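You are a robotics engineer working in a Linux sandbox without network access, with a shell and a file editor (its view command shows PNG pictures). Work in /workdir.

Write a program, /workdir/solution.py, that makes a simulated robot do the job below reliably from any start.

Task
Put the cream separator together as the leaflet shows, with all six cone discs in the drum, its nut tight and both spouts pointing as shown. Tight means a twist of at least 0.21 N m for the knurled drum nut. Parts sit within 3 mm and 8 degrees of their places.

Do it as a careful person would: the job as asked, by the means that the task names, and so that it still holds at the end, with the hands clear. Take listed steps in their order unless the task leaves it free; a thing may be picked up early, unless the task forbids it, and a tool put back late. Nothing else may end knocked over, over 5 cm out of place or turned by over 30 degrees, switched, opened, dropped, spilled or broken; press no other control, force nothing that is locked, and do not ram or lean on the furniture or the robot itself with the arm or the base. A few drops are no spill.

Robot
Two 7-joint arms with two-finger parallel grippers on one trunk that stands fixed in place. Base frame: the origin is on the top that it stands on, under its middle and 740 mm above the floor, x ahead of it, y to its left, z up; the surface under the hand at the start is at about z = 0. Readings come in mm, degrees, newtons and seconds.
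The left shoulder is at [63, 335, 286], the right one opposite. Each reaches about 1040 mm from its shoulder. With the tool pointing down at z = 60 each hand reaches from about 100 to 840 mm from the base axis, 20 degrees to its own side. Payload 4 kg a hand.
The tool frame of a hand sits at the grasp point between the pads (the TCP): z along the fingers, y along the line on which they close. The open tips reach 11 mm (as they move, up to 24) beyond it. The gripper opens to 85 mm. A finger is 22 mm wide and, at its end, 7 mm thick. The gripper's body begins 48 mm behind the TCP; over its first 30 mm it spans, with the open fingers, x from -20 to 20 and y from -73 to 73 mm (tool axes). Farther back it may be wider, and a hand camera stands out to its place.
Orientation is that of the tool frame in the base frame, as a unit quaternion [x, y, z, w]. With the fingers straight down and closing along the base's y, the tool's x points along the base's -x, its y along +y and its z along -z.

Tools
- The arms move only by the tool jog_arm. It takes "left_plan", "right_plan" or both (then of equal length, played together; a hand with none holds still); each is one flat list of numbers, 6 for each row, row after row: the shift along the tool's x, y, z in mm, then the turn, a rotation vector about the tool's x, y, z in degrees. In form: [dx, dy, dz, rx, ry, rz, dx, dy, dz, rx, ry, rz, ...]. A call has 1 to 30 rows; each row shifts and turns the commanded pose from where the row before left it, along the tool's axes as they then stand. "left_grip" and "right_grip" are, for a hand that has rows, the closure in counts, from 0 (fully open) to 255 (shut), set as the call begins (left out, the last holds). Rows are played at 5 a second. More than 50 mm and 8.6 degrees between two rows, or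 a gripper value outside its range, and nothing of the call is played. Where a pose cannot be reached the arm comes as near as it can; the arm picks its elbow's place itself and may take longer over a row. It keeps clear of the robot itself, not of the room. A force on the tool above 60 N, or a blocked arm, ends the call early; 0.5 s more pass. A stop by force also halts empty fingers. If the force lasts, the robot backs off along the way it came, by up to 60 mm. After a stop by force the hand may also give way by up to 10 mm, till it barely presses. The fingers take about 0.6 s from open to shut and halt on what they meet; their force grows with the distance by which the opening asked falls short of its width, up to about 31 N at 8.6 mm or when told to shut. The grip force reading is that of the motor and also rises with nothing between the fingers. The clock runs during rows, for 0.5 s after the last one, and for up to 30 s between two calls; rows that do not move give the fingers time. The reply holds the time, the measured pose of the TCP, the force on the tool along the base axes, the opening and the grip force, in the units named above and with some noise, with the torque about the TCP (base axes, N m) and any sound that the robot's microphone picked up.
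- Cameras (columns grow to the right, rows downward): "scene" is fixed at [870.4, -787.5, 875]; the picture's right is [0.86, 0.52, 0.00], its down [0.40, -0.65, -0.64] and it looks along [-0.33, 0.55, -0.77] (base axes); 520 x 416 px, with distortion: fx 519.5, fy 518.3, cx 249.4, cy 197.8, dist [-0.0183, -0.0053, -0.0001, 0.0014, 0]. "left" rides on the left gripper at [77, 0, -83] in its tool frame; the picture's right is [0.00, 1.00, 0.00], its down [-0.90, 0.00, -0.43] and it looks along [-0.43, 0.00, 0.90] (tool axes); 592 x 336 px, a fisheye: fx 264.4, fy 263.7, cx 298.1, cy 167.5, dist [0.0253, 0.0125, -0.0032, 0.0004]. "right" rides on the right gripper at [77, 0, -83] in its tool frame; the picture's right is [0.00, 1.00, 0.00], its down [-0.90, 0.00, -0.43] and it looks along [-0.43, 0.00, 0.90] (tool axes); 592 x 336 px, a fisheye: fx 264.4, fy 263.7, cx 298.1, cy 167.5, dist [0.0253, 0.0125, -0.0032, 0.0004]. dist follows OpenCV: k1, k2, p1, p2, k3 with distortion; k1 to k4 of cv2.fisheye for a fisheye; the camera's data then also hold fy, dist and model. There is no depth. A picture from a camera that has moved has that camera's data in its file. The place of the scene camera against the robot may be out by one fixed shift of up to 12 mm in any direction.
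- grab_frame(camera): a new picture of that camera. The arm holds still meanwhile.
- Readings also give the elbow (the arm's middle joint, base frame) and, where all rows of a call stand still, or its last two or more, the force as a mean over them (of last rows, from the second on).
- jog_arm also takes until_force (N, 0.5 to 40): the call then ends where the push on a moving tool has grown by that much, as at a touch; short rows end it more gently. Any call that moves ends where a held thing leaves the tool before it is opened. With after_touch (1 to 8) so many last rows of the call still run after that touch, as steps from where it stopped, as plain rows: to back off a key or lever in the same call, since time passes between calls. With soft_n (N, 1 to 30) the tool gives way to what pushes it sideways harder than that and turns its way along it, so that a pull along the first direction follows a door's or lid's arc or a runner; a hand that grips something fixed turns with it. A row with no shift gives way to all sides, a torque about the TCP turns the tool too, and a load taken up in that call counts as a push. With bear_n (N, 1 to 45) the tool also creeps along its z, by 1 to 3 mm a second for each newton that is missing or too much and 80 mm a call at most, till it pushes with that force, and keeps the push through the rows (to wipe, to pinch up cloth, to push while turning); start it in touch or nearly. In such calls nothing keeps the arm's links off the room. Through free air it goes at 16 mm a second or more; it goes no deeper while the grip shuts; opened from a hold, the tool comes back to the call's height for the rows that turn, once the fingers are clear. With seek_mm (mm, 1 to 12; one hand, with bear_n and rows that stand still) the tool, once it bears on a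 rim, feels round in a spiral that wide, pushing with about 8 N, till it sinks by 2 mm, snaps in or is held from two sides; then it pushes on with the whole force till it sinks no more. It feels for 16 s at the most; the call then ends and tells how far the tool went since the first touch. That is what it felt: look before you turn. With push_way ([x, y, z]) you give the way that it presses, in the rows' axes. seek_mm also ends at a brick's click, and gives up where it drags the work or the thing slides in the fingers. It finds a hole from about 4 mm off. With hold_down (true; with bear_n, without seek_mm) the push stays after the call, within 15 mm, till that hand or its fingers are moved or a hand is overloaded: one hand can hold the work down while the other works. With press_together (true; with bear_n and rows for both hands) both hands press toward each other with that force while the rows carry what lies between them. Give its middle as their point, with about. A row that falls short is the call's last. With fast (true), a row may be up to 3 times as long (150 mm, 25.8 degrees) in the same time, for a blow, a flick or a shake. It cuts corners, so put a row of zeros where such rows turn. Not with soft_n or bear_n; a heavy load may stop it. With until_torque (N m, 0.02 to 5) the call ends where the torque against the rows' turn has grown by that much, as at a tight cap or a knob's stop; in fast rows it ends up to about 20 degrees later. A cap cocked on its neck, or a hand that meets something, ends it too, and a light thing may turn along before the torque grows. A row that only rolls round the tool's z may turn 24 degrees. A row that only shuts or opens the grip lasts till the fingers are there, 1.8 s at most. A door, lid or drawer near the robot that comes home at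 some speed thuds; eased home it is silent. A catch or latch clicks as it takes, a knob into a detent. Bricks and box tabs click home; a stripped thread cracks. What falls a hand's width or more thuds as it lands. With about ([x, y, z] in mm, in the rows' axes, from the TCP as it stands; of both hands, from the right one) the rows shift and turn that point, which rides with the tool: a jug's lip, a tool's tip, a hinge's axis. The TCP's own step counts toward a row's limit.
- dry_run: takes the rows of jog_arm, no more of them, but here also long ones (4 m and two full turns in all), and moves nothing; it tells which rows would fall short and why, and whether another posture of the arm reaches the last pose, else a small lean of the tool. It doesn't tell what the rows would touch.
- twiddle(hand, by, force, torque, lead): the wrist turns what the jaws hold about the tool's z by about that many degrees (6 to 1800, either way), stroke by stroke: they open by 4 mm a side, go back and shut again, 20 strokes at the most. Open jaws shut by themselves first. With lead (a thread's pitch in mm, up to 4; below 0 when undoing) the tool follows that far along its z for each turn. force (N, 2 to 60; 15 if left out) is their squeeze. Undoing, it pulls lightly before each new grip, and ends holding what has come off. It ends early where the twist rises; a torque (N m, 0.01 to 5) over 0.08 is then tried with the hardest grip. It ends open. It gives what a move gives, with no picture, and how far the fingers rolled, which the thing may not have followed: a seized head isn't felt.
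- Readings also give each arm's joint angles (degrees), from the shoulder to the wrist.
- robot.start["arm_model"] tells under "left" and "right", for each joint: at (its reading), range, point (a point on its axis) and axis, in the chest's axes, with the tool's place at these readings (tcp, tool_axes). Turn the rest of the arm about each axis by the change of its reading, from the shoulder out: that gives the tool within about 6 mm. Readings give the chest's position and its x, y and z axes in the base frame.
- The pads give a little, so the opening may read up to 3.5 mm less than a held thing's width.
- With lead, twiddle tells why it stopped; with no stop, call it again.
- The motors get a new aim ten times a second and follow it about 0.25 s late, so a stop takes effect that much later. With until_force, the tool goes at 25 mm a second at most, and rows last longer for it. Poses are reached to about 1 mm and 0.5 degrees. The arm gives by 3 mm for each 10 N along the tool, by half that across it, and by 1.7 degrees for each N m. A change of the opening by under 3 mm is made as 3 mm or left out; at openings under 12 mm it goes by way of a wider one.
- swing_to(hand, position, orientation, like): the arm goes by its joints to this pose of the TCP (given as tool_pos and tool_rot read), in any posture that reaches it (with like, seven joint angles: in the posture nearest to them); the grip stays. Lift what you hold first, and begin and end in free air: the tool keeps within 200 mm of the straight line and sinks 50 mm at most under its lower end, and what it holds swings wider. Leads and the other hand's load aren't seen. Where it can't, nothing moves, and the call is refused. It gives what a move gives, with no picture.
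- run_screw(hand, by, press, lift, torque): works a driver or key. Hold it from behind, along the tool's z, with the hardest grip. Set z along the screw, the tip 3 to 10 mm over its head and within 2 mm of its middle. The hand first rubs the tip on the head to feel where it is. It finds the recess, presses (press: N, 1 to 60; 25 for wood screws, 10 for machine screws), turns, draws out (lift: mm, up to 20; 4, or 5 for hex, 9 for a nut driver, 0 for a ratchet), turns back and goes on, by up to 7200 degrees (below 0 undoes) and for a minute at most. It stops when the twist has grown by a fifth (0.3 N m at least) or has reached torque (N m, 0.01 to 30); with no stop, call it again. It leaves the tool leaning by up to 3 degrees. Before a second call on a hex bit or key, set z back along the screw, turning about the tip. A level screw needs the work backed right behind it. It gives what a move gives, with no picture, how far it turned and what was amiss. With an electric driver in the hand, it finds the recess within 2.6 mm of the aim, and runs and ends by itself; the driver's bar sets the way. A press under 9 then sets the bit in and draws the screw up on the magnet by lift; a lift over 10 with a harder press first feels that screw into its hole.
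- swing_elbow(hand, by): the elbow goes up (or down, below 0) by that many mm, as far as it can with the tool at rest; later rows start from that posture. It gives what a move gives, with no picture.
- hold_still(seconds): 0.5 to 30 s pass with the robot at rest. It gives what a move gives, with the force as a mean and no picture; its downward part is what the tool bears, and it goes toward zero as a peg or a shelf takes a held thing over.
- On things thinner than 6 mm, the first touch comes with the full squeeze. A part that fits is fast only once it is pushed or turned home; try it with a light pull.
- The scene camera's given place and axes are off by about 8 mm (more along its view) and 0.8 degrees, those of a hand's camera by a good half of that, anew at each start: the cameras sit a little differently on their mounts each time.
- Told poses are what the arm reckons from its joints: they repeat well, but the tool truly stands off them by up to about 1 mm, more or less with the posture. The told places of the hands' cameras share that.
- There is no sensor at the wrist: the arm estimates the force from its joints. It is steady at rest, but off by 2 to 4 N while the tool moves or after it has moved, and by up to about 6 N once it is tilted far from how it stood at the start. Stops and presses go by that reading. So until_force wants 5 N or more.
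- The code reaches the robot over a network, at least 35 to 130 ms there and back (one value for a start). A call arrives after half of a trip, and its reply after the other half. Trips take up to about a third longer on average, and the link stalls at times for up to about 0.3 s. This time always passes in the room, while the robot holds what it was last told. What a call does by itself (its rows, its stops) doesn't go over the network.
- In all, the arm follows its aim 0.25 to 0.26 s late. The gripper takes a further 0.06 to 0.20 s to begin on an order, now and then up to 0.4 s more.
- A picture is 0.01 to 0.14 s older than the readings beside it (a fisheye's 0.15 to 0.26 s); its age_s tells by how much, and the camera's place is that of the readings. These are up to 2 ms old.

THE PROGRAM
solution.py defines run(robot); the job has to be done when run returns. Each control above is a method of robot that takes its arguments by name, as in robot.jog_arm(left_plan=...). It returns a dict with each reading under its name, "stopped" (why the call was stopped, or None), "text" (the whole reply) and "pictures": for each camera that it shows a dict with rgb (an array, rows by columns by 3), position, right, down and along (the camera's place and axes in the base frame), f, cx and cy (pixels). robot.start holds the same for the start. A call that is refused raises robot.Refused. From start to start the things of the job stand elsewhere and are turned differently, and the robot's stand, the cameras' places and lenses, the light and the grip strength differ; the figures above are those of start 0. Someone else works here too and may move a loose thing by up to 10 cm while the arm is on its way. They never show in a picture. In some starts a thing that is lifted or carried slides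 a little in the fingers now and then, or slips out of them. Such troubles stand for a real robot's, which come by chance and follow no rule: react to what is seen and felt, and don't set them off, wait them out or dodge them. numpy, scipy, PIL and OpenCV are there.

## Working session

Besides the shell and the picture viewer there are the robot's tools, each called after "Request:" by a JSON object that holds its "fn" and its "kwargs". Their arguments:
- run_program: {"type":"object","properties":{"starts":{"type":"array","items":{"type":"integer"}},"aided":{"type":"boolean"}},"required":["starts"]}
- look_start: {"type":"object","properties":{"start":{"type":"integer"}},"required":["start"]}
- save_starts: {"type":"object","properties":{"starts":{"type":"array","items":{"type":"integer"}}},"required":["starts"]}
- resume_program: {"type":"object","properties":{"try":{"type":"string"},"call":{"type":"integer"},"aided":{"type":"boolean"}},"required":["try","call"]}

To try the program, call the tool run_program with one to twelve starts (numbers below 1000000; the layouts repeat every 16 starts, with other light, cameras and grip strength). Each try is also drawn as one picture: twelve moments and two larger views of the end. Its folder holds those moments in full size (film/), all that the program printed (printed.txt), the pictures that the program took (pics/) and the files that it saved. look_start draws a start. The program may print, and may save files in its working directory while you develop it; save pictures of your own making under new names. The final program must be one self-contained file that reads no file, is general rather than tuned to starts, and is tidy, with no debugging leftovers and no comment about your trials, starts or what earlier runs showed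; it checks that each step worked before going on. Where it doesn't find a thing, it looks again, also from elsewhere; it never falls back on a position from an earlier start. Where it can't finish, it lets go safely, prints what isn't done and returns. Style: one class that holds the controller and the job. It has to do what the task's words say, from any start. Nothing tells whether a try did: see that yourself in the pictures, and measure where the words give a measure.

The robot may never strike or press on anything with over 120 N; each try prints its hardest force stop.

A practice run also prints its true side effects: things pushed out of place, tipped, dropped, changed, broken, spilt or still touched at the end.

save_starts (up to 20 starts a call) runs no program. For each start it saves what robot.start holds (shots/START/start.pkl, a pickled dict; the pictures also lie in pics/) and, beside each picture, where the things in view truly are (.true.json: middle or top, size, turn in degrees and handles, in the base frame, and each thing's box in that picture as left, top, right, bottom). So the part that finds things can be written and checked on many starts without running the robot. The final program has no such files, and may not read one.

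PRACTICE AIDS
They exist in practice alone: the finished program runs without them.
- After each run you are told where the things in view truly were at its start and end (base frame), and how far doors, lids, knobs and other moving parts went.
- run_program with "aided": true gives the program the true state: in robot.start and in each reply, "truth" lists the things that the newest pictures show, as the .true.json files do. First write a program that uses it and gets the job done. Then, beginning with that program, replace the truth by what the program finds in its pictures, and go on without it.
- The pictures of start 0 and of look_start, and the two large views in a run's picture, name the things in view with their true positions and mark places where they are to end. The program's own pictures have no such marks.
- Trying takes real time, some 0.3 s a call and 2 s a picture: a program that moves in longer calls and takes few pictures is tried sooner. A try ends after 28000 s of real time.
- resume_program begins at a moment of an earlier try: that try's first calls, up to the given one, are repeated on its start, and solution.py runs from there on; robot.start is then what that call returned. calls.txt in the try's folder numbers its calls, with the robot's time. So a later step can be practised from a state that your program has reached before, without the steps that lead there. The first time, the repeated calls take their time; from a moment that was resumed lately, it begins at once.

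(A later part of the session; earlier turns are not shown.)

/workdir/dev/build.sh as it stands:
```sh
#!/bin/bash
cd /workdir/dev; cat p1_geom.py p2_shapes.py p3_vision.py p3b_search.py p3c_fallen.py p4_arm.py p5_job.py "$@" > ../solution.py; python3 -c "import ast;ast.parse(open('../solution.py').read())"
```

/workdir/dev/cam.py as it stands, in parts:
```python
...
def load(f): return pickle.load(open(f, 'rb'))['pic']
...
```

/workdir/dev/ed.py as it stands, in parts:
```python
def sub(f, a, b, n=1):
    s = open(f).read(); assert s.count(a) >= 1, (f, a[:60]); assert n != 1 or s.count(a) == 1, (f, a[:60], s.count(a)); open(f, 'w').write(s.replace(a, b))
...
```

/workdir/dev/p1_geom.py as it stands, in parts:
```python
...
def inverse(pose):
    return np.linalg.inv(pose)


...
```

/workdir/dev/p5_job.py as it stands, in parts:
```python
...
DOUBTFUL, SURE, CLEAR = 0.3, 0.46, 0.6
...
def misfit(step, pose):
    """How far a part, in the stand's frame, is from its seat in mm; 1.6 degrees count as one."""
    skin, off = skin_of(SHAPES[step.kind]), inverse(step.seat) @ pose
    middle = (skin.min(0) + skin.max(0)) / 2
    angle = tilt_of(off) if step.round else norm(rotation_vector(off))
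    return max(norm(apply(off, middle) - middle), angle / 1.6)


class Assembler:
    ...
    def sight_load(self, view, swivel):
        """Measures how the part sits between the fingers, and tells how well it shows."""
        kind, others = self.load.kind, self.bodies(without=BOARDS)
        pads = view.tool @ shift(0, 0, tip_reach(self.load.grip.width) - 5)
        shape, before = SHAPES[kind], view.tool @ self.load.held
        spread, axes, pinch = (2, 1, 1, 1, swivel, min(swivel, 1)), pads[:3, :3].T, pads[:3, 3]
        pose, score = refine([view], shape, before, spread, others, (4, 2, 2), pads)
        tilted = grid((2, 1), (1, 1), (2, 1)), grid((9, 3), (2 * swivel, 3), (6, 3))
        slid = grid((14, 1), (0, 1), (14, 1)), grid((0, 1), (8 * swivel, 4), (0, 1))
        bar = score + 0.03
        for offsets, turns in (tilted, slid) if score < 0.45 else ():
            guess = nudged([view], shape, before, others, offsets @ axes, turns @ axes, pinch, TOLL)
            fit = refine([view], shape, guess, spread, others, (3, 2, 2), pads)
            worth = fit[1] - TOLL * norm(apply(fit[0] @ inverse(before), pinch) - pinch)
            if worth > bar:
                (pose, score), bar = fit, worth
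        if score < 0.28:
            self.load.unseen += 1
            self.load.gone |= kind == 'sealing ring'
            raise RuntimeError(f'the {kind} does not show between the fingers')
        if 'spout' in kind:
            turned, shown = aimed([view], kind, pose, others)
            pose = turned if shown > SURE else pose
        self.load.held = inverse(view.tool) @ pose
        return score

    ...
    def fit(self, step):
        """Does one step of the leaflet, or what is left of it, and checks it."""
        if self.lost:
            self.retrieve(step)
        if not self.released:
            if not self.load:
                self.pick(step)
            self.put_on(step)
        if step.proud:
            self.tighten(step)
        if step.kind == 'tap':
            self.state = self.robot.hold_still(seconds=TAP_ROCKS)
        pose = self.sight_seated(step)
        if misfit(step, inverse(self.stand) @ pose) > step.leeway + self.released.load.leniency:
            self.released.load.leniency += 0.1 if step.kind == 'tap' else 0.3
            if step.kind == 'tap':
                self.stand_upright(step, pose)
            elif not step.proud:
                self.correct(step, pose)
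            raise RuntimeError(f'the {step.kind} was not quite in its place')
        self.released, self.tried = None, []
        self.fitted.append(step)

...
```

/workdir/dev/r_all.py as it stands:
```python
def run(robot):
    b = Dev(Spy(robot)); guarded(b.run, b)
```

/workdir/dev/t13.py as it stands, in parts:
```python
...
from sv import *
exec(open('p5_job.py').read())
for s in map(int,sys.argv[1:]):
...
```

```bash
cd /workdir/dev; cat /tmp/t33a.txt; grep -v 'spout' /tmp/t33b.txt | awk -F'|' '{split($3,a," "); split($4,b," "); if (a[1]!=b[1]) print}'
```

```text
035_start36 | 0106 | 0.57 [-1.  -0.1  1.1] t0.6 | 0.63 [-2.1 -0.1  2.3] t2.0 | T t | 1
035_start39 | 0159 | 0.58 [0.1 1.9 1.4] t0.7 | 0.58 [0.1 1.9 1.4] t0.7 | T t | 1
035_start43 | 0112 | 0.54 [-0.  -0.9  0.8] t0.4 | 0.60 [-1.  -0.9  2. ] t0.4 | T t | 1
037_start51 | 0097 | 0.53 [0.1 0.1 0.7] t0.3 | 0.58 [-0.8  0.1  1.7] t0.7 | T t | 0
037_start58 | 0106 | 0.57 [-0.3 -0.3  1.1] t1.1 | 0.63 [-1.6 -0.6  2.4] t3.0 | T t | 2
037_start58 | 0120 | 0.59 [-0.5 -1.   1.6] t0.2 | 0.64 [-1.5 -1.   2.7] t0.6 | T t | 1
037_start62 | 0133 | 0.53 [-0.2  0.4  0.9] t0.4 | 0.58 [-1.2  0.4  2.1] t0.7 | T t | 1
043_start87 | 0149 | 0.52 [ 0.1 -1.   1.3] t0.7 | 0.58 [-1.1 -1.   2.7] t1.9 | T t | 0
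043_start87 | 0171 | 0.52 [-0.5 -0.3  0.3] t0.6 | 0.59 [-2.3 -0.3  2.4] t2.4 | T t | 1
cone disc 0.45 50 mean [-0.2 -0.2  0.7] sd [0.4 0.6 0.5] max [1.  1.9 1.9]
cone disc 0.6 50 mean [-0.4 -0.2  0.9] sd [0.6 0.6 0.8] max [2.3 1.9 2.7]
drum hood 0.45 23 mean [0.1 0.1 0.2] sd [0.4 0.6 0.4] max [0.8 1.4 0.8]
drum hood 0.6 23 mean [0.1 0.1 0.2] sd [0.4 0.6 0.4] max [0.8 1.4 0.8]
035_start37 | 0315 | 0.57 [0.8 0.6 0.4] t0.7 | 0.62 [0.4 0.6 1.5] t4.0 | T t | 0
float 0.45 26 mean [ 0.2 -0.1  0.1] sd [0.4 0.6 0.5] max [1.  1.6 1. ]
float 0.6 26 mean [ 0.2 -0.1  0.2] sd [0.4 0.6 0.5] max [1.  1.6 1.5]
035_start46 | 0054 | 0.46 [-0.7 -0.4 -3.7] t2.6 | 0.59 [-0.2 -0.5 -1.6] t0.8 | T t | 0
035_start38 | 0100 | 0.54 [ 1.6  0.2 -1.6] t0.5 | 0.59 [ 0.9  0.2 -0.3] t2.4 | T t | 3
037_start49 | 0107 | 0.47 [ 0.3  0.8 -2.8] t4.5 | 0.63 [ 0.1  0.8 -0.3] t0.4 | T t | 1
037_start53 | 0274 | 0.54 [-4.1 -5.8  0.4] t0.9 | 0.59 [-4.  -5.7  0.2] t0.8 | T t | 1
037_start56 | 0323 | 0.50 [ 5.2 -3.8  0.3] t0.5 | 0.56 [ 5.2 -3.8  0.3] t0.5 | T t | 0
043_start94 | 0185 | 0.49 [ 6.1 -1.7  0.8] t1.0 | 0.57 [ 6.  -1.7  0.8] t1.2 | T t | 1
037_start60 | 0262 | 0.49 [-3.1  6.4 -0.3] t0.2 | 0.55 [-3.2  6.4 -0.1] t0.2 | T t | 1
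035_start37 | 0056 | 0.46 [-0.5  0.5  0.5] t89.5 | 0.51 [ 0.6 -0.9 -1.2] t87.7 | T t | 0
043_start87 | 0060 | 0.48 [-1.6 -0.9  1.3] t89.6 | 0.52 [-0.9 -1.6 -0.1] t89.0 | T t | 2
```

```bash
cd /workdir/runs; ls | tail -30; ls 046_start105 | grep -v '^p0' | head -40; cat 046_start105/printed.txt | head
```

```text
043_start87
043_start88
043_start89
043_start90
043_start91
043_start92
043_start93
043_start94
043_start95
044_start4
045_start100
045_start101
045_start96
045_start97
045_start98
045_start99
046_start102
046_start103
046_start104
046_start105
046_start106
046_start107
046_start108
046_start109
046_start110
046_start111
046_start112
046_start113
047_start105
048_start105
calls.txt
film
film.png
log.txt
pics
printed.txt
snap112.pkl
snap127.pkl
snap142.pkl
snap158.pkl
snap173.pkl
snap188.pkl
snap202.pkl
snap269.pkl
snap283.pkl
snap300.pkl
snap315.pkl
snap330.pkl
snap34.pkl
snap344.pkl
snap360.pkl
snap385.pkl
snap395.pkl
snap405.pkl
snap415.pkl
snap416.pkl
snap50.pkl
snap69.pkl
snap97.pkl
solution.py
17 fitted; finished ; t 774.2 ['skim milk spout needed another grip.', 'tap was not quite in its place.', 'tap was not quite in its place.', 'tap was not quite in its place.', 'tap was not quite in its place.']
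```

```bash
cd /workdir/runs; for d in 046*; do echo $d $(grep -E 'check .*milk_tank' $d/log.txt | cut -c1-90); done; sed -n '/-- 15 milk tank/,/-- 16/p' 046_start105/log.txt | cut -c1-200 | head -40
```

```text
046_start102 check 0.72 [ 0.1 0.1 -0.6] z[-0.2 -0.3] yaw -0.0 misfit 0.6 p0397_r_milk_tank []
046_start103 check 0.76 [ 0.2 0.2 -1.3] z[-0.3 0.2] yaw 0.0 misfit 1.3 p0332_l_milk_tank []
046_start104 check 0.73 [-0.2 -0.7 0.7] z[-0. 0.4] yaw 0.0 misfit 0.8 p0361_l_milk_tank []
046_start105 check 0.72 [-1.5 -0.2 0.3] z[ 0. -0.] yaw -0.0 misfit 1.5 p0360_l_milk_tank []
046_start106 check 0.74 [ 0.8 0.2 -0.9] z[-0.3 0.1] yaw -0.0 misfit 1.1 p0335_l_milk_tank []
046_start107 check 0.75 [-0.3 0.2 -0.5] z[-0.3 0.2] yaw -0.0 misfit 0.8 p0347_l_milk_tank []
046_start108 check 0.69 [ 0.2 1.2 -0.4] z[-0.1 -0.2] yaw 0.0 misfit 1.1 p0336_l_milk_tank []
046_start109 check 0.72 [-0.1 0.3 -0.9] z[ 0.2 -0.4] yaw -0.0 misfit 0.9 p0372_r_milk_tank []
046_start110 check 0.72 [-0.2 0.3 -0.2] z[ 0.2 -0.2] yaw -0.0 misfit 0.3 p0368_l_milk_tank []
046_start111 check 0.76 [ 0.5 -0. -0.6] z[-0.3 0.1] yaw -0.0 misfit 0.6 p0343_l_milk_tank []
046_start112 check 0.71 [ 0.7 -0.6 -1.4] z[-0.2 0.3] yaw -0.1 misfit 1.5 p0358_l_milk_tank []
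046_start113 check 0.70 [-0.6 -0.3 -0.4] z[ 0.3 -0.4] yaw -0.0 misfit 0.8 p0362_l_milk_tank []
-- 15 milk tank
  plan left merit 51.6 wide 24 grip 5.5/60 lean 6 [541.2 408.7  79. ] z[  1.1 -14.4] yaw 14.7
  fit milk tank 0.86 [559.8 326.    6.1] z[0.3 9.1] yaw 90.0
  moved 1.8  loc p0347_l_milk_tank []
  push short 0.2 off [-0.4  0.1  0.1] F [2.0, -2.7, 1.9] n 349
  shut 2.8
  picked l pos [541.3, 407.7, 111.2] open 2.8 25.2 q [-8, 38, 15, 92, -28, 57, 23] elb -4 n 351
  held 0.48 d [-2.   1.6 -1.4] [-1.2 -1.2  0.1] open 2.8 p0353_l_milk_tank [] [ 516.5 -185.6  259.2]
  stand 0.50 d [ 0.  -0.9  0.1] yaw 94.8 []
  held 0.48 d [0.  0.1 0.1] [-0.2  0.   0. ] open 2.8 p0356_l_milk_tank [] [ 517.5 -185.4  246.5]
  stand 0.51 d [0.  0.2 0. ] yaw 94.7 []
  push short 2.0 off [-0.4 -0.2  2. ] F [1.0, 1.7, 2.1] n 357
  stand 0.47 d [-0.2  0.1  0. ] yaw 94.6 []
  check 0.72 [-1.5 -0.2  0.3] z[ 0. -0.] yaw -0.0 misfit 1.5 p0360_l_milk_tank []
== snap 360 t=685.7 cpu=76 milk tank
-- 16 tap
```

```bash
cd /workdir/dev; cat ed.py; cat > /tmp/e.py <<'EOF'
import sys; sys.path.insert(0,'/workdir/dev')
from ed import *
sub('p5_job.py', """        bar = score + 0.03
        for offsets, turns in (tilted, slid) if score < 0.45 else ():
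""", """        bar = score + (0.06 if score > SURE else 0.03)
        for offsets, turns in (tilted, slid)[:(score < CLEAR) + int(score < SURE)]:
""")
sub('p5_job.py', """        if misfit(step, inverse(self.stand) @ pose) > step.leeway + self.released.load.leniency:
""", """        off = misfit(step, inverse(self.stand) @ pose)
        if off > step.leeway + self.released.load.leniency:
""")
sub('p5_job.py', """        self.released, self.tried = None, []
""", """        if off > step.leeway:
            print(f'The {step.kind} seems to sit {off:.1f} mm off its place.')
        self.released, self.tried = None, []
""")
EOF
python3 /tmp/e.py; grep -n "CLEAR) + int" p5_job.py; cat mock.py | head -120
```

```text
def sub(f, a, b, n=1):
    s = open(f).read(); assert s.count(a) >= 1, (f, a[:60]); assert n != 1 or s.count(a) == 1, (f, a[:60], s.count(a)); open(f, 'w').write(s.replace(a, b))
def between(f, a, b, new):
    s = open(f).read(); assert s.count(a) == 1, (a, s.count(a)); i = s.index(a); j = s.index(b, i); open(f, 'w').write(s[:i] + new + s[j:])
575:        for offsets, turns in (tilted, slid)[:(score < CLEAR) + int(score < SURE)]:
"""kinematic stand-in: catches crashes only"""
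import sys, os, pickle, glob, numpy as np
from scipy.spatial.transform import Rotation
G={}; exec(compile(open('/workdir/solution.py').read(),'solution.py','exec'),G)
S=int(sys.argv[1]); stand,things=pickle.load(open(f'/workdir/dev/world{S}.pkl','rb'))
class Mock:
    Refused=type('Refused',(Exception,),{})
    def __init__(s,d):
        s.s=pickle.load(open('/workdir/shots/4/start.pkl','rb')); s.pic={h:pickle.load(open(f'{d}/{h[0]}_over0.pkl','rb'))['pic'] for h in('left','right')}
        s.s.update(stopped=None,text=''); s.start=dict(s.s); s.rows=0
    def pose(s,h):
        p=G['shift'](s.s[h+'_tool_pos']); p[:3,:3]=Rotation.from_quat(s.s[h+'_tool_rot']).as_matrix(); return p
    def jog_arm(s,**k):
        for h in('left','right'):
            if h+'_plan' in k:
                p=s.pose(h); R=np.reshape(k[h+'_plan'],(-1,6)); assert len(R)<=30
                for r in R:
                    assert np.linalg.norm(r[:3])<=50 and (np.linalg.norm(r[3:])<=8.6 or np.linalg.norm(r[3:5])<1e-6 and abs(r[5])<=24),r
                    p=p@G['motion'](r)
                    if G['slack'](h,p)<-2: print('SLACK',h,round(G['slack'](h,p)),p[:3,3].round())
                s.s[h+'_elbow']=G['elbow_for'](h,p)[0]; s.s[h+'_tool_pos']=list(p[:3,3]); s.s[h+'_tool_rot']=Rotation.from_matrix(p[:3,:3]).as_quat(); s.s['time']+=.2*len(R)+.6
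                if h+'_grip' in k: s.s[h+'_opening']=85.3-.3345*k[h+'_grip'] if k[h+'_grip']<255 else W[0]; s.s[h+'_finger_force']=.5
        return dict(s.s,stopped=None)
    def grab_frame(s,camera):
        P=dict(s.pic[camera]); c=s.pose(camera)@G['MOUNT']; P.update(position=c[:3,3],right=c[:3,0],down=c[:3,1],along=c[:3,2],rgb=np.full_like(P['rgb'],128))
        return dict(s.s,pictures={camera:P})
    def swing_elbow(s, **k): return s.jog_arm(**{k["hand"] + "_plan": [0] * 6})
    def swing_to(s,hand,position,orientation,**k): s.s[hand+'_tool_pos']=position; s.s[hand+'_tool_rot']=orientation; s.s[hand+'_elbow']=[0,0,900]; return dict(s.s)
    def twiddle(s,**k): return dict(s.s,stopped='rose to the torque',**{'fingers rolled':3})
    def __getattr__(s,n): return lambda **k: dict(s.s)
W=[0]; _plan=G['Assembler'].plan
def plan(s,st,th):
    p=_plan(s,st,th)
    if p and not s.load: W[0]=p.grip.width
    return p
G['Assembler'].plan=plan; G['aimed']=lambda v,k,p,o:(p,.6)
B=[]; A=G['Assembler']; init=A.__init__
A.__init__=lambda s,r:(init(s,r),B.append(s))[0]
G['mount_from_pads']=lambda v:G['MOUNT']; G['slide']=lambda v,sh,p,o,*a,**k:-np.linalg.norm(o,axis=1)
G['nudged']=lambda v,sh,p,*a,**k:G['raised'](p,8) if len(a[1])==7*7*19 else p
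G['refine']=lambda v,sh,p,*a,**k:(p,.6); G['calibrate']=lambda v,st,m:(m,st)
G['candidates']=lambda l,sh,*a,**k:[stand if sh is G['SHAPES']['stand'] else [t.pose for t in things if G['SHAPES'][t.kind] is sh or t.kind=='rack' and sh is G['SHAPES']['full rack']][0]]
G['other_attitudes']=lambda v,k,g,o:[g]
os.makedirs('/tmp/mock',exist_ok=True); os.chdir('/tmp/mock'); G['run'](Mock('/workdir/runs/006_start4'))
```

```bash
cd /workdir/dev; cat > /tmp/e.py <<'EOF'
import sys; sys.path.insert(0,'/workdir/dev')
from ed import *
sub('p5_job.py', """        for offsets, turns in (tilted, slid)[:(score < CLEAR) + int(score < SURE)]:
""", """        for offsets, turns in [] if score > CLEAR else [tilted] if score > SURE else [tilted, slid]:
""")
EOF
python3 /tmp/e.py; ./build.sh x_debug.py r_all.py; export OMP_NUM_THREADS=1 OPENBLAS_NUM_THREADS=1; time python3 mock.py 6; tail -5 /tmp/mock/log.txt; mkdir -p old/c12; cp p*.py x_debug.py old/c12/
```

```text
17 fitted; finished ; t 449.4000000000001 ['skim milk spout needed another grip.']
  push short -0.0 off [-0. -0. -0.] F [0.0, 0.0, 0.0] n 313
  stand 0.60 d [0. 0. 0.] yaw 81.1 []
  check 0.00 [-0.  0.  0.] z[ 0. -0.] yaw -0.0 misfit 0.0 p0317_r_tap []
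== snap 317 t=447.0000000000001 cpu=9 tap
The separator is put together.
real	0m9.594s
user	0m9.362s
sys	0m0.201s
```

Request:
{"fn": "run_program", "kwargs": {"starts": [114,115,116,117,118,119,120,121,122,123,124,125]}}

```text
start 114: the program ran to its end; ended at 692 s after 368 calls; force stops 0; side effects: none; picture: runs/049_start114/film.png
truly, at the start (base frame, mm): separator stand middle [520.0, -175.0, 62.0], turned 90.0 degrees; crank middle [421.0, 56.0, 21.0], turned 80.0 degrees; drum bottom middle [496.0, -570.0, 44.0], turned -130.0 degrees; sealing ring middle [505.0, -420.0, 24.0], turned 90.0 degrees; cone disc middle [665.0, -505.0, 29.0], turned 90.0 degrees; cone disc middle [665.0, -420.0, 29.0], turned 90.0 degrees; cone disc middle [665.0, -335.0, 29.0], turned 90.0 degrees; cone disc middle [585.0, -505.0, 29.0], turned 90.0 degrees; cone disc middle [585.0, -420.0, 29.0], turned 90.0 degrees; cone disc middle [585.0, -335.0, 29.0], turned 90.0 degrees; drum hood middle [422.0, -446.0, 35.0], turned 23.0 degrees; skim milk spout middle [632.0, 48.0, 44.0], turned 30.0 degrees; cream spout middle [529.0, 72.0, 31.0], turned 130.0 degrees; float chamber middle [700.0, 283.0, 27.0], turned 91.0 degrees; float middle [588.0, -604.0, 14.0], turned 74.0 degrees; milk tank middle [483.0, 271.0, 53.0], turned 172.0 degrees
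truly, at the end (base frame, mm): separator stand middle [520.0, -175.0, 62.0], turned 90.0 degrees; crank middle [521.0, -102.0, 47.0], turned 90.0 degrees; skim milk spout middle [540.0, -199.0, 134.0], turned 90.0 degrees; cream spout middle [540.0, -173.0, 183.0], turned 90.0 degrees; float chamber middle [520.0, -186.0, 219.0], turned 74.0 degrees; float middle [520.0, -187.0, 224.0], turned 122.0 degrees; milk tank middle [521.0, -186.0, 277.0], turned 172.0 degrees; tap rod middle [522.0, -186.0, 293.0], turned 108.0 degrees; separator leaflet middle [271.0, -413.0, 133.0], turned 89.0 degrees; left separator board middle [545.0, -420.0, 22.0], turned 90.0 degrees; right separator board middle [537.0, 128.0, 5.0], turned 80.0 degrees
17 fitted; finished ; t 692.2 ['fingers did not close on the skim milk spout.']

start 115: the program ran to its end; ended at 720 s after 377 calls; force stops 0; side effects: none; picture: runs/049_start115/film.png
truly, at the start (base frame, mm): separator stand middle [511.0, -180.0, 62.0], turned 89.0 degrees; crank middle [442.0, 52.0, 21.0], turned 101.0 degrees; drum bottom middle [668.0, -244.0, 42.0], turned -31.0 degrees; sealing ring middle [520.0, -403.0, 24.0], turned 88.0 degrees; cone disc middle [677.0, -494.0, 29.0], turned 88.0 degrees; cone disc middle [680.0, -409.0, 29.0], turned 88.0 degrees; cone disc middle [683.0, -324.0, 29.0], turned 88.0 degrees; cone disc middle [597.0, -491.0, 29.0], turned 88.0 degrees; cone disc middle [600.0, -406.0, 29.0], turned 88.0 degrees; cone disc middle [603.0, -321.0, 29.0], turned 88.0 degrees; drum hood middle [523.0, -318.0, 35.0], turned 88.0 degrees; skim milk spout middle [643.0, 118.0, 44.0], turned 51.0 degrees; cream spout middle [538.0, 104.0, 31.0], turned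 151.0 degrees; float chamber middle [606.0, 360.0, 27.0], turned 111.0 degrees; float middle [523.0, -599.0, 14.0], turned 124.0 degrees; milk tank middle [430.0, 218.0, 53.0], turned 101.0 degrees
truly, at the end (base frame, mm): separator stand middle [511.0, -180.0, 62.0], turned 88.0 degrees; crank middle [513.0, -107.0, 47.0], turned 88.0 degrees; skim milk spout middle [529.0, -204.0, 134.0], turned 88.0 degrees; cream spout middle [529.0, -178.0, 183.0], turned 88.0 degrees; float chamber middle [510.0, -191.0, 219.0], turned 45.0 degrees; float middle [510.0, -192.0, 224.0], turned 172.0 degrees; milk tank middle [511.0, -190.0, 277.0], turned 69.0 degrees; tap rod middle [511.0, -189.0, 293.0], turned -148.0 degrees; left separator board middle [560.0, -404.0, 22.0], turned 88.0 degrees; separator leaflet middle [241.0, -424.0, 133.0], turned 91.0 degrees; right separator board middle [526.0, 160.0, 5.0], turned 101.0 degrees
17 fitted; finished ; t 719.8 ['skim milk spout needed another grip.', 'tap was not quite in its place.']

start 116: the program ran to its end; ended at 890 s after 428 calls; force stops 0; side effects: none; picture: runs/049_start116/film.png
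truly, at the start (base frame, mm): separator stand middle [520.0, -75.0, 62.0], turned 90.0 degrees; crank middle [423.0, 149.0, 21.0], turned 88.0 degrees; drum bottom middle [471.0, -413.0, 52.0], turned 47.0 degrees; sealing ring middle [515.0, -321.0, 24.0], turned 90.0 degrees; cone disc middle [676.0, -406.0, 29.0], turned 90.0 degrees; cone disc middle [675.0, -321.0, 29.0], turned 90.0 degrees; cone disc middle [675.0, -236.0, 29.0], turned 90.0 degrees; cone disc middle [596.0, -406.0, 29.0], turned 90.0 degrees; cone disc middle [595.0, -321.0, 29.0], turned 90.0 degrees; cone disc middle [595.0, -236.0, 29.0], turned 90.0 degrees; drum hood middle [673.0, -75.0, 25.0], turned 31.0 degrees; skim milk spout middle [632.0, 171.0, 44.0], turned 38.0 degrees; cream spout middle [527.0, 180.0, 31.0], turned 138.0 degrees; float chamber middle [653.0, 369.0, 31.0], turned -144.0 degrees; float middle [410.0, -288.0, 24.0], turned 84.0 degrees; milk tank middle [446.0, 314.0, 53.0], turned 88.0 degrees
truly, at the end (base frame, mm): separator stand middle [520.0, -75.0, 62.0], turned 90.0 degrees; crank middle [520.0, -2.0, 47.0], turned 90.0 degrees; skim milk spout middle [537.0, -100.0, 134.0], turned 90.0 degrees; cream spout middle [538.0, -73.0, 183.0], turned 90.0 degrees; float chamber middle [518.0, -86.0, 219.0], turned 174.0 degrees; milk tank middle [518.0, -86.0, 277.0], turned 30.0 degrees; tap rod middle [518.0, -86.0, 293.0], turned 104.0 degrees; separator leaflet middle [248.0, -360.0, 133.0], turned 87.0 degrees; left separator board middle [555.0, -321.0, 22.0], turned 90.0 degrees; right separator board middle [527.0, 237.0, 5.0], turned 88.0 degrees
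17 fitted; finished ; t 890.4 ['drum bottom did not come up.', 'drum bottom is no longer where it was.', 'right arm was stopped on its way.']

start 117: the program ran to its end; ended at 801 s after 425 calls; force stops 0; side effects: none; picture: runs/049_start117/film.png
truly, at the start (base frame, mm): separator stand middle [509.0, -79.0, 62.0], turned 93.0 degrees; crank middle [431.0, 137.0, 21.0], turned 92.0 degrees; drum bottom middle [401.0, -429.0, 52.0], turned 8.0 degrees; sealing ring middle [505.0, -320.0, 24.0], turned 90.0 degrees; cone disc middle [665.0, -405.0, 29.0], turned 90.0 degrees; cone disc middle [665.0, -320.0, 29.0], turned 90.0 degrees; cone disc middle [665.0, -235.0, 29.0], turned 90.0 degrees; cone disc middle [585.0, -405.0, 29.0], turned 90.0 degrees; cone disc middle [585.0, -320.0, 29.0], turned 90.0 degrees; cone disc middle [585.0, -235.0, 29.0], turned 90.0 degrees; drum hood middle [690.0, -108.0, 25.0], turned 127.0 degrees; skim milk spout middle [638.0, 173.0, 44.0], turned 42.0 degrees; cream spout middle [533.0, 175.0, 31.0], turned 142.0 degrees; float chamber middle [632.0, 433.0, 26.0], turned 9.0 degrees; float middle [498.0, -436.0, 24.0], turned 54.0 degrees; milk tank middle [491.0, 398.0, 51.0], turned 5.0 degrees
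truly, at the end (base frame, mm): separator stand middle [510.0, -79.0, 62.0], turned 93.0 degrees; crank middle [506.0, -6.0, 47.0], turned 93.0 degrees; skim milk spout middle [532.0, -102.0, 134.0], turned 93.0 degrees; cream spout middle [529.0, -75.0, 183.0], turned 93.0 degrees; float chamber middle [511.0, -90.0, 219.0], turned -47.0 degrees; milk tank middle [511.0, -90.0, 277.0], turned -57.0 degrees; tap rod middle [511.0, -91.0, 293.0], turned 104.0 degrees; separator leaflet middle [240.0, -353.0, 133.0], turned 89.0 degrees; left separator board middle [545.0, -320.0, 22.0], turned 90.0 degrees; right separator board middle [529.0, 232.0, 5.0], turned 92.0 degrees
17 fitted; finished ; t 801.3 ['right arm was stopped on its way.']

start 118: the program ran to its end; ended at 714 s after 377 calls; force stops 0; side effects: none; picture: runs/049_start118/film.png
truly, at the start (base frame, mm): separator stand middle [523.0, -171.0, 62.0], turned 81.0 degrees; crank middle [425.0, 33.0, 21.0], turned 93.0 degrees; drum bottom middle [485.0, -522.0, 52.0], turned -19.0 degrees; sealing ring middle [508.0, -421.0, 24.0], turned 91.0 degrees; cone disc middle [670.0, -502.0, 29.0], turned 91.0 degrees; cone disc middle [668.0, -417.0, 29.0], turned 91.0 degrees; cone disc middle [666.0, -332.0, 29.0], turned 91.0 degrees; cone disc middle [590.0, -504.0, 29.0], turned 91.0 degrees; cone disc middle [588.0, -419.0, 29.0], turned 91.0 degrees; cone disc middle [586.0, -334.0, 29.0], turned 91.0 degrees; drum hood middle [562.0, -637.0, 25.0], turned 35.0 degrees; skim milk spout middle [632.0, 70.0, 44.0], turned 43.0 degrees; cream spout middle [527.0, 72.0, 31.0], turned 143.0 degrees; float chamber middle [647.0, 316.0, 27.0], turned 11.0 degrees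; float middle [388.0, -141.0, 14.0], turned 142.0 degrees; milk tank middle [395.0, 271.0, 53.0], turned -56.0 degrees
truly, at the end (base frame, mm): separator stand middle [523.0, -171.0, 62.0], turned 81.0 degrees; crank middle [535.0, -99.0, 47.0], turned 81.0 degrees; skim milk spout middle [538.0, -198.0, 134.0], turned 81.0 degrees; cream spout middle [541.0, -172.0, 183.0], turned 80.0 degrees; float chamber middle [521.0, -182.0, 219.0], turned -6.0 degrees; milk tank middle [521.0, -182.0, 277.0], turned -84.0 degrees; tap rod middle [521.0, -182.0, 293.0], turned 108.0 degrees; left separator board middle [548.0, -420.0, 22.0], turned 91.0 degrees; separator leaflet middle [243.0, -410.0, 133.0], turned 82.0 degrees; right separator board middle [523.0, 128.0, 5.0], turned 93.0 degrees
17 fitted; finished ; t 714.0 ['skim milk spout needed another grip.']

start 119: the program ran to its end; ended at 675 s after 381 calls; force stops 0; side effects: none; picture: runs/049_start119/film.png
truly, at the start (base frame, mm): separator stand middle [520.0, -76.0, 62.0], turned 104.0 degrees; crank middle [442.0, 171.0, 21.0], turned 88.0 degrees; drum bottom middle [569.0, -479.0, 42.0], turned 50.0 degrees; sealing ring middle [507.0, -311.0, 24.0], turned 87.0 degrees; cone disc middle [662.0, -406.0, 29.0], turned 87.0 degrees; cone disc middle [667.0, -321.0, 29.0], turned 87.0 degrees; cone disc middle [672.0, -236.0, 29.0], turned 87.0 degrees; cone disc middle [582.0, -401.0, 29.0], turned 87.0 degrees; cone disc middle [587.0, -316.0, 29.0], turned 87.0 degrees; cone disc middle [592.0, -231.0, 29.0], turned 87.0 degrees; drum hood middle [356.0, 37.0, 25.0], turned 137.0 degrees; skim milk spout middle [652.0, 190.0, 44.0], turned 38.0 degrees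; cream spout middle [547.0, 201.0, 31.0], turned 138.0 degrees; float chamber middle [654.0, 438.0, 27.0], turned 12.0 degrees; float middle [397.0, -291.0, 24.0], turned -55.0 degrees; milk tank middle [478.0, 401.0, 53.0], turned 86.0 degrees
truly, at the end (base frame, mm): separator stand middle [520.0, -76.0, 62.0], turned 104.0 degrees; crank middle [503.0, -5.0, 47.0], turned 104.0 degrees; skim milk spout middle [546.0, -95.0, 134.0], turned 104.0 degrees; cream spout middle [539.0, -68.0, 183.0], turned 105.0 degrees; float chamber middle [524.0, -86.0, 219.0], turned -44.0 degrees; milk tank middle [525.0, -85.0, 277.0], turned 12.0 degrees; tap rod middle [525.0, -86.0, 293.0], turned 103.0 degrees; separator leaflet middle [246.0, -366.0, 133.0], turned 88.0 degrees; left separator board middle [547.0, -314.0, 22.0], turned 87.0 degrees; right separator board middle [547.0, 258.0, 5.0], turned 88.0 degrees
17 fitted; finished ; t 674.9 []

start 120: the program ran to its end; ended at 704 s after 373 calls; force stops 0; side effects: none; picture: runs/049_start120/film.png
truly, at the start (base frame, mm): separator stand middle [537.0, -175.0, 62.0], turned 83.0 degrees; crank middle [435.0, 71.0, 21.0], turned 86.0 degrees; drum bottom middle [422.0, -587.0, 42.0], turned 158.0 degrees; sealing ring middle [508.0, -410.0, 24.0], turned 88.0 degrees; cone disc middle [666.0, -499.0, 29.0], turned 88.0 degrees; cone disc middle [668.0, -414.0, 29.0], turned 88.0 degrees; cone disc middle [670.0, -329.0, 29.0], turned 88.0 degrees; cone disc middle [586.0, -497.0, 29.0], turned 88.0 degrees; cone disc middle [588.0, -412.0, 29.0], turned 88.0 degrees; cone disc middle [591.0, -327.0, 29.0], turned 88.0 degrees; drum hood middle [679.0, -78.0, 25.0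], turned 128.0 degrees; skim milk spout middle [645.0, 82.0, 44.0], turned 36.0 degrees; cream spout middle [541.0, 96.0, 31.0], turned 136.0 degrees; float chamber middle [713.0, 323.0, 26.0], turned -91.0 degrees; float middle [505.0, -600.0, 14.0], turned -81.0 degrees; milk tank middle [503.0, 311.0, 53.0], turned -126.0 degrees
truly, at the end (base frame, mm): separator stand middle [537.0, -175.0, 62.0], turned 83.0 degrees; crank middle [546.0, -103.0, 47.0], turned 83.0 degrees; skim milk spout middle [552.0, -203.0, 134.0], turned 82.0 degrees; cream spout middle [555.0, -176.0, 183.0], turned 82.0 degrees; float chamber middle [534.0, -186.0, 219.0], turned -92.0 degrees; milk tank middle [534.0, -185.0, 277.0], turned 114.0 degrees; tap rod middle [535.0, -185.0, 293.0], turned 108.0 degrees; separator leaflet middle [250.0, -432.0, 133.0], turned 92.0 degrees; left separator board middle [548.0, -411.0, 22.0], turned 88.0 degrees; right separator board middle [543.0, 153.0, 5.0], turned 86.0 degrees
17 fitted; finished ; t 704.2 ['skim milk spout needed another grip.']

start 121: the program ran to its end; ended at 794 s after 417 calls; force stops 0; side effects: none; picture: runs/049_start121/film.png
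truly, at the start (base frame, mm): separator stand middle [517.0, -174.0, 62.0], turned 95.0 degrees; crank middle [461.0, 61.0, 21.0], turned 89.0 degrees; drum bottom middle [497.0, -504.0, 52.0], turned 86.0 degrees; sealing ring middle [503.0, -420.0, 24.0], turned 86.0 degrees; cone disc middle [657.0, -516.0, 29.0], turned 86.0 degrees; cone disc middle [663.0, -431.0, 29.0], turned 86.0 degrees; cone disc middle [668.0, -346.0, 29.0], turned 86.0 degrees; cone disc middle [577.0, -510.0, 29.0], turned 86.0 degrees; cone disc middle [583.0, -425.0, 29.0], turned 86.0 degrees; cone disc middle [589.0, -340.0, 29.0], turned 86.0 degrees; drum hood middle [509.0, -335.0, 35.0], turned 86.0 degrees; skim milk spout middle [670.0, 87.0, 44.0], turned 39.0 degrees; cream spout middle [566.0, 94.0, 31.0], turned 139.0 degrees; float chamber middle [707.0, 335.0, 27.0], turned 86.0 degrees; float middle [417.0, -527.0, 24.0], turned -154.0 degrees; milk tank middle [560.0, 333.0, 49.0], turned 172.0 degrees
truly, at the end (base frame, mm): separator stand middle [517.0, -174.0, 62.0], turned 95.0 degrees; crank middle [510.0, -102.0, 47.0], turned 95.0 degrees; skim milk spout middle [538.0, -196.0, 134.0], turned 95.0 degrees; cream spout middle [535.0, -169.0, 183.0], turned 95.0 degrees; float chamber middle [517.0, -183.0, 219.0], turned 69.0 degrees; milk tank middle [518.0, -183.0, 277.0], turned 59.0 degrees; tap rod middle [517.0, -182.0, 293.0], turned 108.0 degrees; left separator board middle [543.0, -422.0, 22.0], turned 86.0 degrees; separator leaflet middle [246.0, -433.0, 133.0], turned 90.0 degrees; right separator board middle [564.0, 151.0, 5.0], turned 89.0 degrees
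17 fitted; finished ; t 794.1 ['skim milk spout needed another grip.', 'left arm was stopped on its way.', 'milk tank needed another grip.', 'tap was not quite in its place.']

start 122: the program ran to its end; ended at 650 s after 350 calls; force stops 0; side effects: none; picture: runs/049_start122/film.png
truly, at the start (base frame, mm): separator stand middle [520.0, -75.0, 62.0], turned 90.0 degrees; crank middle [429.0, 167.0, 21.0], turned 84.0 degrees; drum bottom middle [512.0, -469.0, 42.0], turned 102.0 degrees; sealing ring middle [502.0, -313.0, 24.0], turned 89.0 degrees; cone disc middle [661.0, -400.0, 29.0], turned 89.0 degrees; cone disc middle [662.0, -315.0, 29.0], turned 89.0 degrees; cone disc middle [664.0, -230.0, 29.0], turned 89.0 degrees; cone disc middle [581.0, -399.0, 29.0], turned 89.0 degrees; cone disc middle [582.0, -314.0, 29.0], turned 89.0 degrees; cone disc middle [584.0, -229.0, 29.0], turned 89.0 degrees; drum hood middle [676.0, -90.0, 25.0], turned 121.0 degrees; skim milk spout middle [640.0, 173.0, 44.0], turned 34.0 degrees; cream spout middle [536.0, 190.0, 31.0], turned 134.0 degrees; float chamber middle [621.0, 381.0, 31.0], turned 175.0 degrees; float middle [597.0, -486.0, 14.0], turned 27.0 degrees; milk tank middle [468.0, 393.0, 53.0], turned -117.0 degrees
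truly, at the end (base frame, mm): separator stand middle [520.0, -75.0, 62.0], turned 90.0 degrees; skim milk spout middle [540.0, -100.0, 134.0], turned 90.0 degrees; cream spout middle [539.0, -73.0, 183.0], turned 90.0 degrees; float chamber middle [520.0, -87.0, 219.0], turned 134.0 degrees; milk tank middle [520.0, -87.0, 277.0], turned 171.0 degrees; tap rod middle [521.0, -87.0, 293.0], turned 103.0 degrees; separator leaflet middle [245.0, -381.0, 133.0], turned 89.0 degrees; left separator board middle [542.0, -313.0, 22.0], turned 89.0 degrees; right separator board middle [540.0, 247.0, 5.0], turned 84.0 degrees
17 fitted; finished ; t 650.1 []

start 123: the program ran to its end; ended at 750 s after 449 calls; force stops 0; side effects: none; picture: runs/049_start123/film.png
truly, at the start (base frame, mm): separator stand middle [520.0, -75.0, 62.0], turned 90.0 degrees; crank middle [453.0, 138.0, 21.0], turned 93.0 degrees; drum bottom middle [545.0, -500.0, 42.0], turned 56.0 degrees; sealing ring middle [505.0, -320.0, 24.0], turned 90.0 degrees; cone disc middle [665.0, -405.0, 29.0], turned 90.0 degrees; cone disc middle [665.0, -320.0, 29.0], turned 90.0 degrees; cone disc middle [665.0, -235.0, 29.0], turned 90.0 degrees; cone disc middle [585.0, -405.0, 29.0], turned 90.0 degrees; cone disc middle [585.0, -320.0, 29.0], turned 90.0 degrees; cone disc middle [585.0, -235.0, 29.0], turned 90.0 degrees; drum hood middle [505.0, -235.0, 35.0], turned 90.0 degrees; skim milk spout middle [696.0, -84.0, 34.0], turned -133.0 degrees; cream spout middle [556.0, 176.0, 31.0], turned 143.0 degrees; float chamber middle [712.0, 272.0, 31.0], turned -62.0 degrees; float middle [429.0, -481.0, 14.0], turned 57.0 degrees; milk tank middle [509.0,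 417.0, 48.0], turned 122.0 degrees
truly, at the end (base frame, mm): separator stand middle [520.0, -75.0, 62.0], turned 90.0 degrees; crank middle [520.0, -2.0, 47.0], turned 90.0 degrees; skim milk spout middle [539.0, -101.0, 134.0], turned 90.0 degrees; cream spout middle [540.0, -73.0, 183.0], turned 89.0 degrees; float chamber middle [521.0, -86.0, 219.0], turned -106.0 degrees; milk tank middle [521.0, -86.0, 277.0], turned 53.0 degrees; tap rod middle [522.0, -86.0, 293.0], turned 104.0 degrees; separator leaflet middle [263.0, -387.0, 133.0], turned 88.0 degrees; left separator board middle [545.0, -320.0, 22.0], turned 90.0 degrees; right separator board middle [551.0, 233.0, 5.0], turned 93.0 degrees
17 fitted; finished ; t 749.5 ['crank does not go home.']

start 124: the program ran to its end; ended at 1277 s after 550 calls; force stops 0; side effects: none; picture: runs/049_start124/film.png
truly, at the start (base frame, mm): separator stand middle [529.0, 26.0, 62.0], turned 86.0 degrees; crank middle [430.0, 251.0, 21.0], turned 90.0 degrees; drum bottom middle [574.0, -398.0, 42.0], turned -52.0 degrees; sealing ring middle [505.0, -220.0, 24.0], turned 90.0 degrees; cone disc middle [665.0, -305.0, 29.0], turned 90.0 degrees; cone disc middle [665.0, -220.0, 29.0], turned 90.0 degrees; cone disc middle [665.0, -135.0, 29.0], turned 90.0 degrees; cone disc middle [585.0, -305.0, 29.0], turned 90.0 degrees; cone disc middle [585.0, -220.0, 29.0], turned 90.0 degrees; cone disc middle [585.0, -135.0, 29.0], turned 90.0 degrees; drum hood middle [364.0, 94.0, 25.0], turned 24.0 degrees; skim milk spout middle [639.0, 279.0, 44.0], turned 40.0 degrees; cream spout middle [534.0, 285.0, 31.0], turned 140.0 degrees; float chamber middle [680.0, 491.0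, 28.0], turned -143.0 degrees; float middle [455.0, -382.0, 14.0], turned 14.0 degrees; milk tank middle [477.0, 480.0, 53.0], turned 8.0 degrees
truly, at the end (base frame, mm): separator stand middle [529.0, 26.0, 62.0], turned 86.0 degrees; crank middle [534.0, 98.0, 47.0], turned 86.0 degrees; skim milk spout middle [547.0, 0.0, 134.0], turned 90.0 degrees; cream spout middle [547.0, 28.0, 183.0], turned 90.0 degrees; float chamber middle [528.0, 15.0, 219.0], turned 167.0 degrees; milk tank middle [528.0, 15.0, 277.0], turned -34.0 degrees; tap rod middle [529.0, 15.0, 293.0], turned 100.0 degrees; right separator board middle [532.0, 342.0, 5.0], turned 90.0 degrees; left separator board middle [545.0, -220.0, 22.0], turned 90.0 degrees; separator leaflet middle [245.0, -240.0, 133.0], turned 98.0 degrees
17 fitted; finished ; t 1276.8 ['crank did not come up.', 'skim milk spout left the fingers.', 'skim milk spout was not quite in its place.', 'skim milk spout was not quite in its place.', 'skim milk spout was not quite in its place.', 'skim milk spout was not quite in its place.', 'left arm was stopped on its way.', 'left arm was stopped on its way.']

start 125: the program ran to its end; ended at 932 s after 446 calls; force stops 0; side effects: none; picture: runs/049_start125/film.png
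truly, at the start (base frame, mm): separator stand middle [520.0, -175.0, 62.0], turned 90.0 degrees; crank middle [434.0, 34.0, 21.0], turned 92.0 degrees; drum bottom middle [512.0, -603.0, 42.0], turned -6.0 degrees; sealing ring middle [503.0, -447.0, 24.0], turned 96.0 degrees; cone disc middle [671.0, -515.0, 29.0], turned 96.0 degrees; cone disc middle [662.0, -430.0, 29.0], turned 96.0 degrees; cone disc middle [654.0, -346.0, 29.0], turned 96.0 degrees; cone disc middle [592.0, -523.0, 29.0], turned 96.0 degrees; cone disc middle [583.0, -439.0, 29.0], turned 96.0 degrees; cone disc middle [574.0, -354.0, 29.0], turned 96.0 degrees; drum hood middle [686.0, -139.0, 25.0], turned -30.0 degrees; skim milk spout middle [642.0, 68.0, 44.0], turned 42.0 degrees; cream spout middle [537.0, 71.0, 31.0], turned 142.0 degrees; float chamber middle [683.0, 230.0, 31.0], turned 77.0 degrees; float middle [649.0, -255.0, 14.0], turned -116.0 degrees; milk tank middle [383.0, 280.0, 49.0], turned -129.0 degrees
truly, at the end (base frame, mm): separator stand middle [520.0, -175.0, 62.0], turned 90.0 degrees; crank middle [520.0, -102.0, 47.0], turned 90.0 degrees; skim milk spout middle [540.0, -201.0, 134.0], turned 90.0 degrees; cream spout middle [539.0, -173.0, 183.0], turned 89.0 degrees; float chamber middle [520.0, -187.0, 219.0], turned 12.0 degrees; float middle [519.0, -187.0, 224.0], turned -95.0 degrees; milk tank middle [520.0, -187.0, 277.0], turned -111.0 degrees; tap rod middle [519.0, -187.0, 293.0], turned 123.0 degrees; left separator board middle [543.0, -443.0, 22.0], turned 96.0 degrees; separator leaflet middle [241.0, -479.0, 133.0], turned 91.0 degrees; right separator board middle [533.0, 127.0, 5.0], turned 92.0 degrees
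17 fitted; finished ; t 932.0 ['right arm was stopped on its way.', 'right arm was stopped on its way.', 'skim milk spout needed another grip.', 'cream spout is no longer where it was.']
```

```bash
cd /workdir/runs; for d in 049_start116 049_start117 049_start121 049_start124 049_start125; do echo "=== $d"; grep -B5 -A3 'was stopped on its way' $d/log.txt | cut -c1-330; done
```

```text
=== 049_start116
  moved 1.3  loc p0234_r_drum_hood []
  push short 0.1 off [ 0.2 -0.   0.1] F [3.0, -0.1, 1.1] n 236
  shut 58.0
  picked r pos [674.4, -75.7, 62.8] open 56.0 2.7 q [23, 61, 1, 49, -1, 69, 8] elb 0 n 238
   ![239] stopped in row 1 (right hand): the held thing left the tool; the commanded pose is now the measured one
Trying again: the right arm was stopped on its way.
  trouble r pos [666.7, -76.1, 68.1] open 0.0 27.9 q [23, 60, 1, 52, -1, 67, 8] elb 1 n 239
    []
== snap 239 t=487.7 cpu=127 trouble
=== 049_start117
  moved 0.2  loc p0078_r_drum_bottom []
  push short -1.4 off [-0.3  0.1 -1.4] F [-0.8, -0.7, 0.3] n 80
  shut 16.0
  picked r pos [400.4, -429.8, 124.4] open 16.0 0.1 q [3, 22, 26, 120, -15, 40, 18] elb -5 n 83
   ![84] stopped in row 1 (right hand): the held thing left the tool; the commanded pose is now the measured one
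Trying again: the right arm was stopped on its way.
  trouble r pos [404.0, -420.3, 127.3] open 0.0 29.5 q [4, 22, 25, 119, -14, 40, 16] elb -4 n 84
    []
== snap 84 t=194.2 cpu=71 trouble
=== 049_start121
  moved 1.2  loc p0342_l_milk_tank []
  push short -0.4 off [-0.5 -0.6 -0.3] F [1.4, -0.2, -0.2] n 344
  shut 4.5
  picked l pos [541.7, 270.7, 132.4] open 4.5 22.4 q [12, 33, 10, 95, -11, 50, 19] elb -2 n 347
   ![348] heard: thud | stopped in row 10 (left hand): the held thing left the tool; the commanded pose is now the measured one
Trying again: the left arm was stopped on its way.
  trouble l pos [485.1, -7.0, 279.0] open 0.0 18.8 q [34, 30, -6, 71, 3, 74, 46] elb 0 n 348
    []
== snap 348 t=654.0 cpu=71 trouble
=== 049_start124
  moved 3.2  loc p0362_l_cream_spout []
  push short 0.1 off [ 0.4 -0.5  0.1] F [-2.1, -1.9, 0.4] n 364
  shut 9.2
  picked l pos [522.8, 223.0, 96.4] open 9.2 33.3 q [25, 37, 20, 98, -16, 47, 15] elb -6 n 366
   ![367] stopped in row 4 (left hand): the held thing left the tool; the commanded pose is now the measured one
Trying again: the left arm was stopped on its way.
  trouble l pos [512.5, 143.3, 163.7] open 0.0 24.1 q [32, 32, 15, 91, -9, 57, 20] elb -2 n 367
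    []
== snap 367 t=807.5 cpu=187 trouble
--
  moved 2.0  loc p0437_l_milk_tank []
  push short 0.5 off [-1.1  0.3  0.5] F [-0.8, -1.1, 1.5] n 439
  shut 2.8
  picked l pos [441.4, 542.3, 126.7] open 2.8 29.4 q [-26, 29, 11, 103, -15, 48, 16] elb -3 n 443
   ![444] heard: thud | stopped in row 10 (left hand): the held thing left the tool; the commanded pose is now the measured one
Trying again: the left arm was stopped on its way.
  trouble l pos [523.1, 236.3, 298.7] open 0.0 27.1 q [6, 23, -2, 78, -4, 78, 4] elb -1 n 444
    []
== snap 444 t=949.6 cpu=223 trouble
=== 049_start125
  moved 1.7  loc p0058_r_drum_bottom []
  push short -0.4 off [-0.8  0.2 -0.4] F [1.7, -0.2, 0.8] n 60
  shut 16.1
  picked r pos [510.5, -602.1, 113.9] open 16.1 41.8 q [-16, 41, 24, 86, -19, 56, 16] elb -10 n 64
   ![65] stopped in row 4 (right hand): the held thing left the tool; the commanded pose is now the measured one
Trying again: the right arm was stopped on its way.
  trouble r pos [513.7, -467.9, 147.3] open 0.0 32.3 q [-2, 32, 22, 95, -14, 54, 15] elb -6 n 65
    []
== snap 65 t=163.5 cpu=67 trouble
--
  fit drum nut 0.77 [ 382.3 -205.4   -0. ] z[-0.  0.] yaw 45.0
  moved 1.0  loc p0224_r_drum_nut []
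  push short 0.2 off [-0.1  0.6  0.2] F [0.4, 0.3, 1.6] n 226
  picked r pos [381.9, -204.8, 58.8] open 27.6 0.0 q [5, 31, -21, 124, 24, 27, -5] elb -7 n 228
   ![229] stopped in row 1 (right hand): the held thing left the tool; the commanded pose is now the measured one
Trying again: the right arm was stopped on its way.
  trouble r pos [381.9, -204.9, 65.8] open 0.0 32.2 q [2, 31, -24, 123, 26, 29, -6] elb -9 n 229
    []
== snap 229 t=421.6 cpu=97 trouble
```

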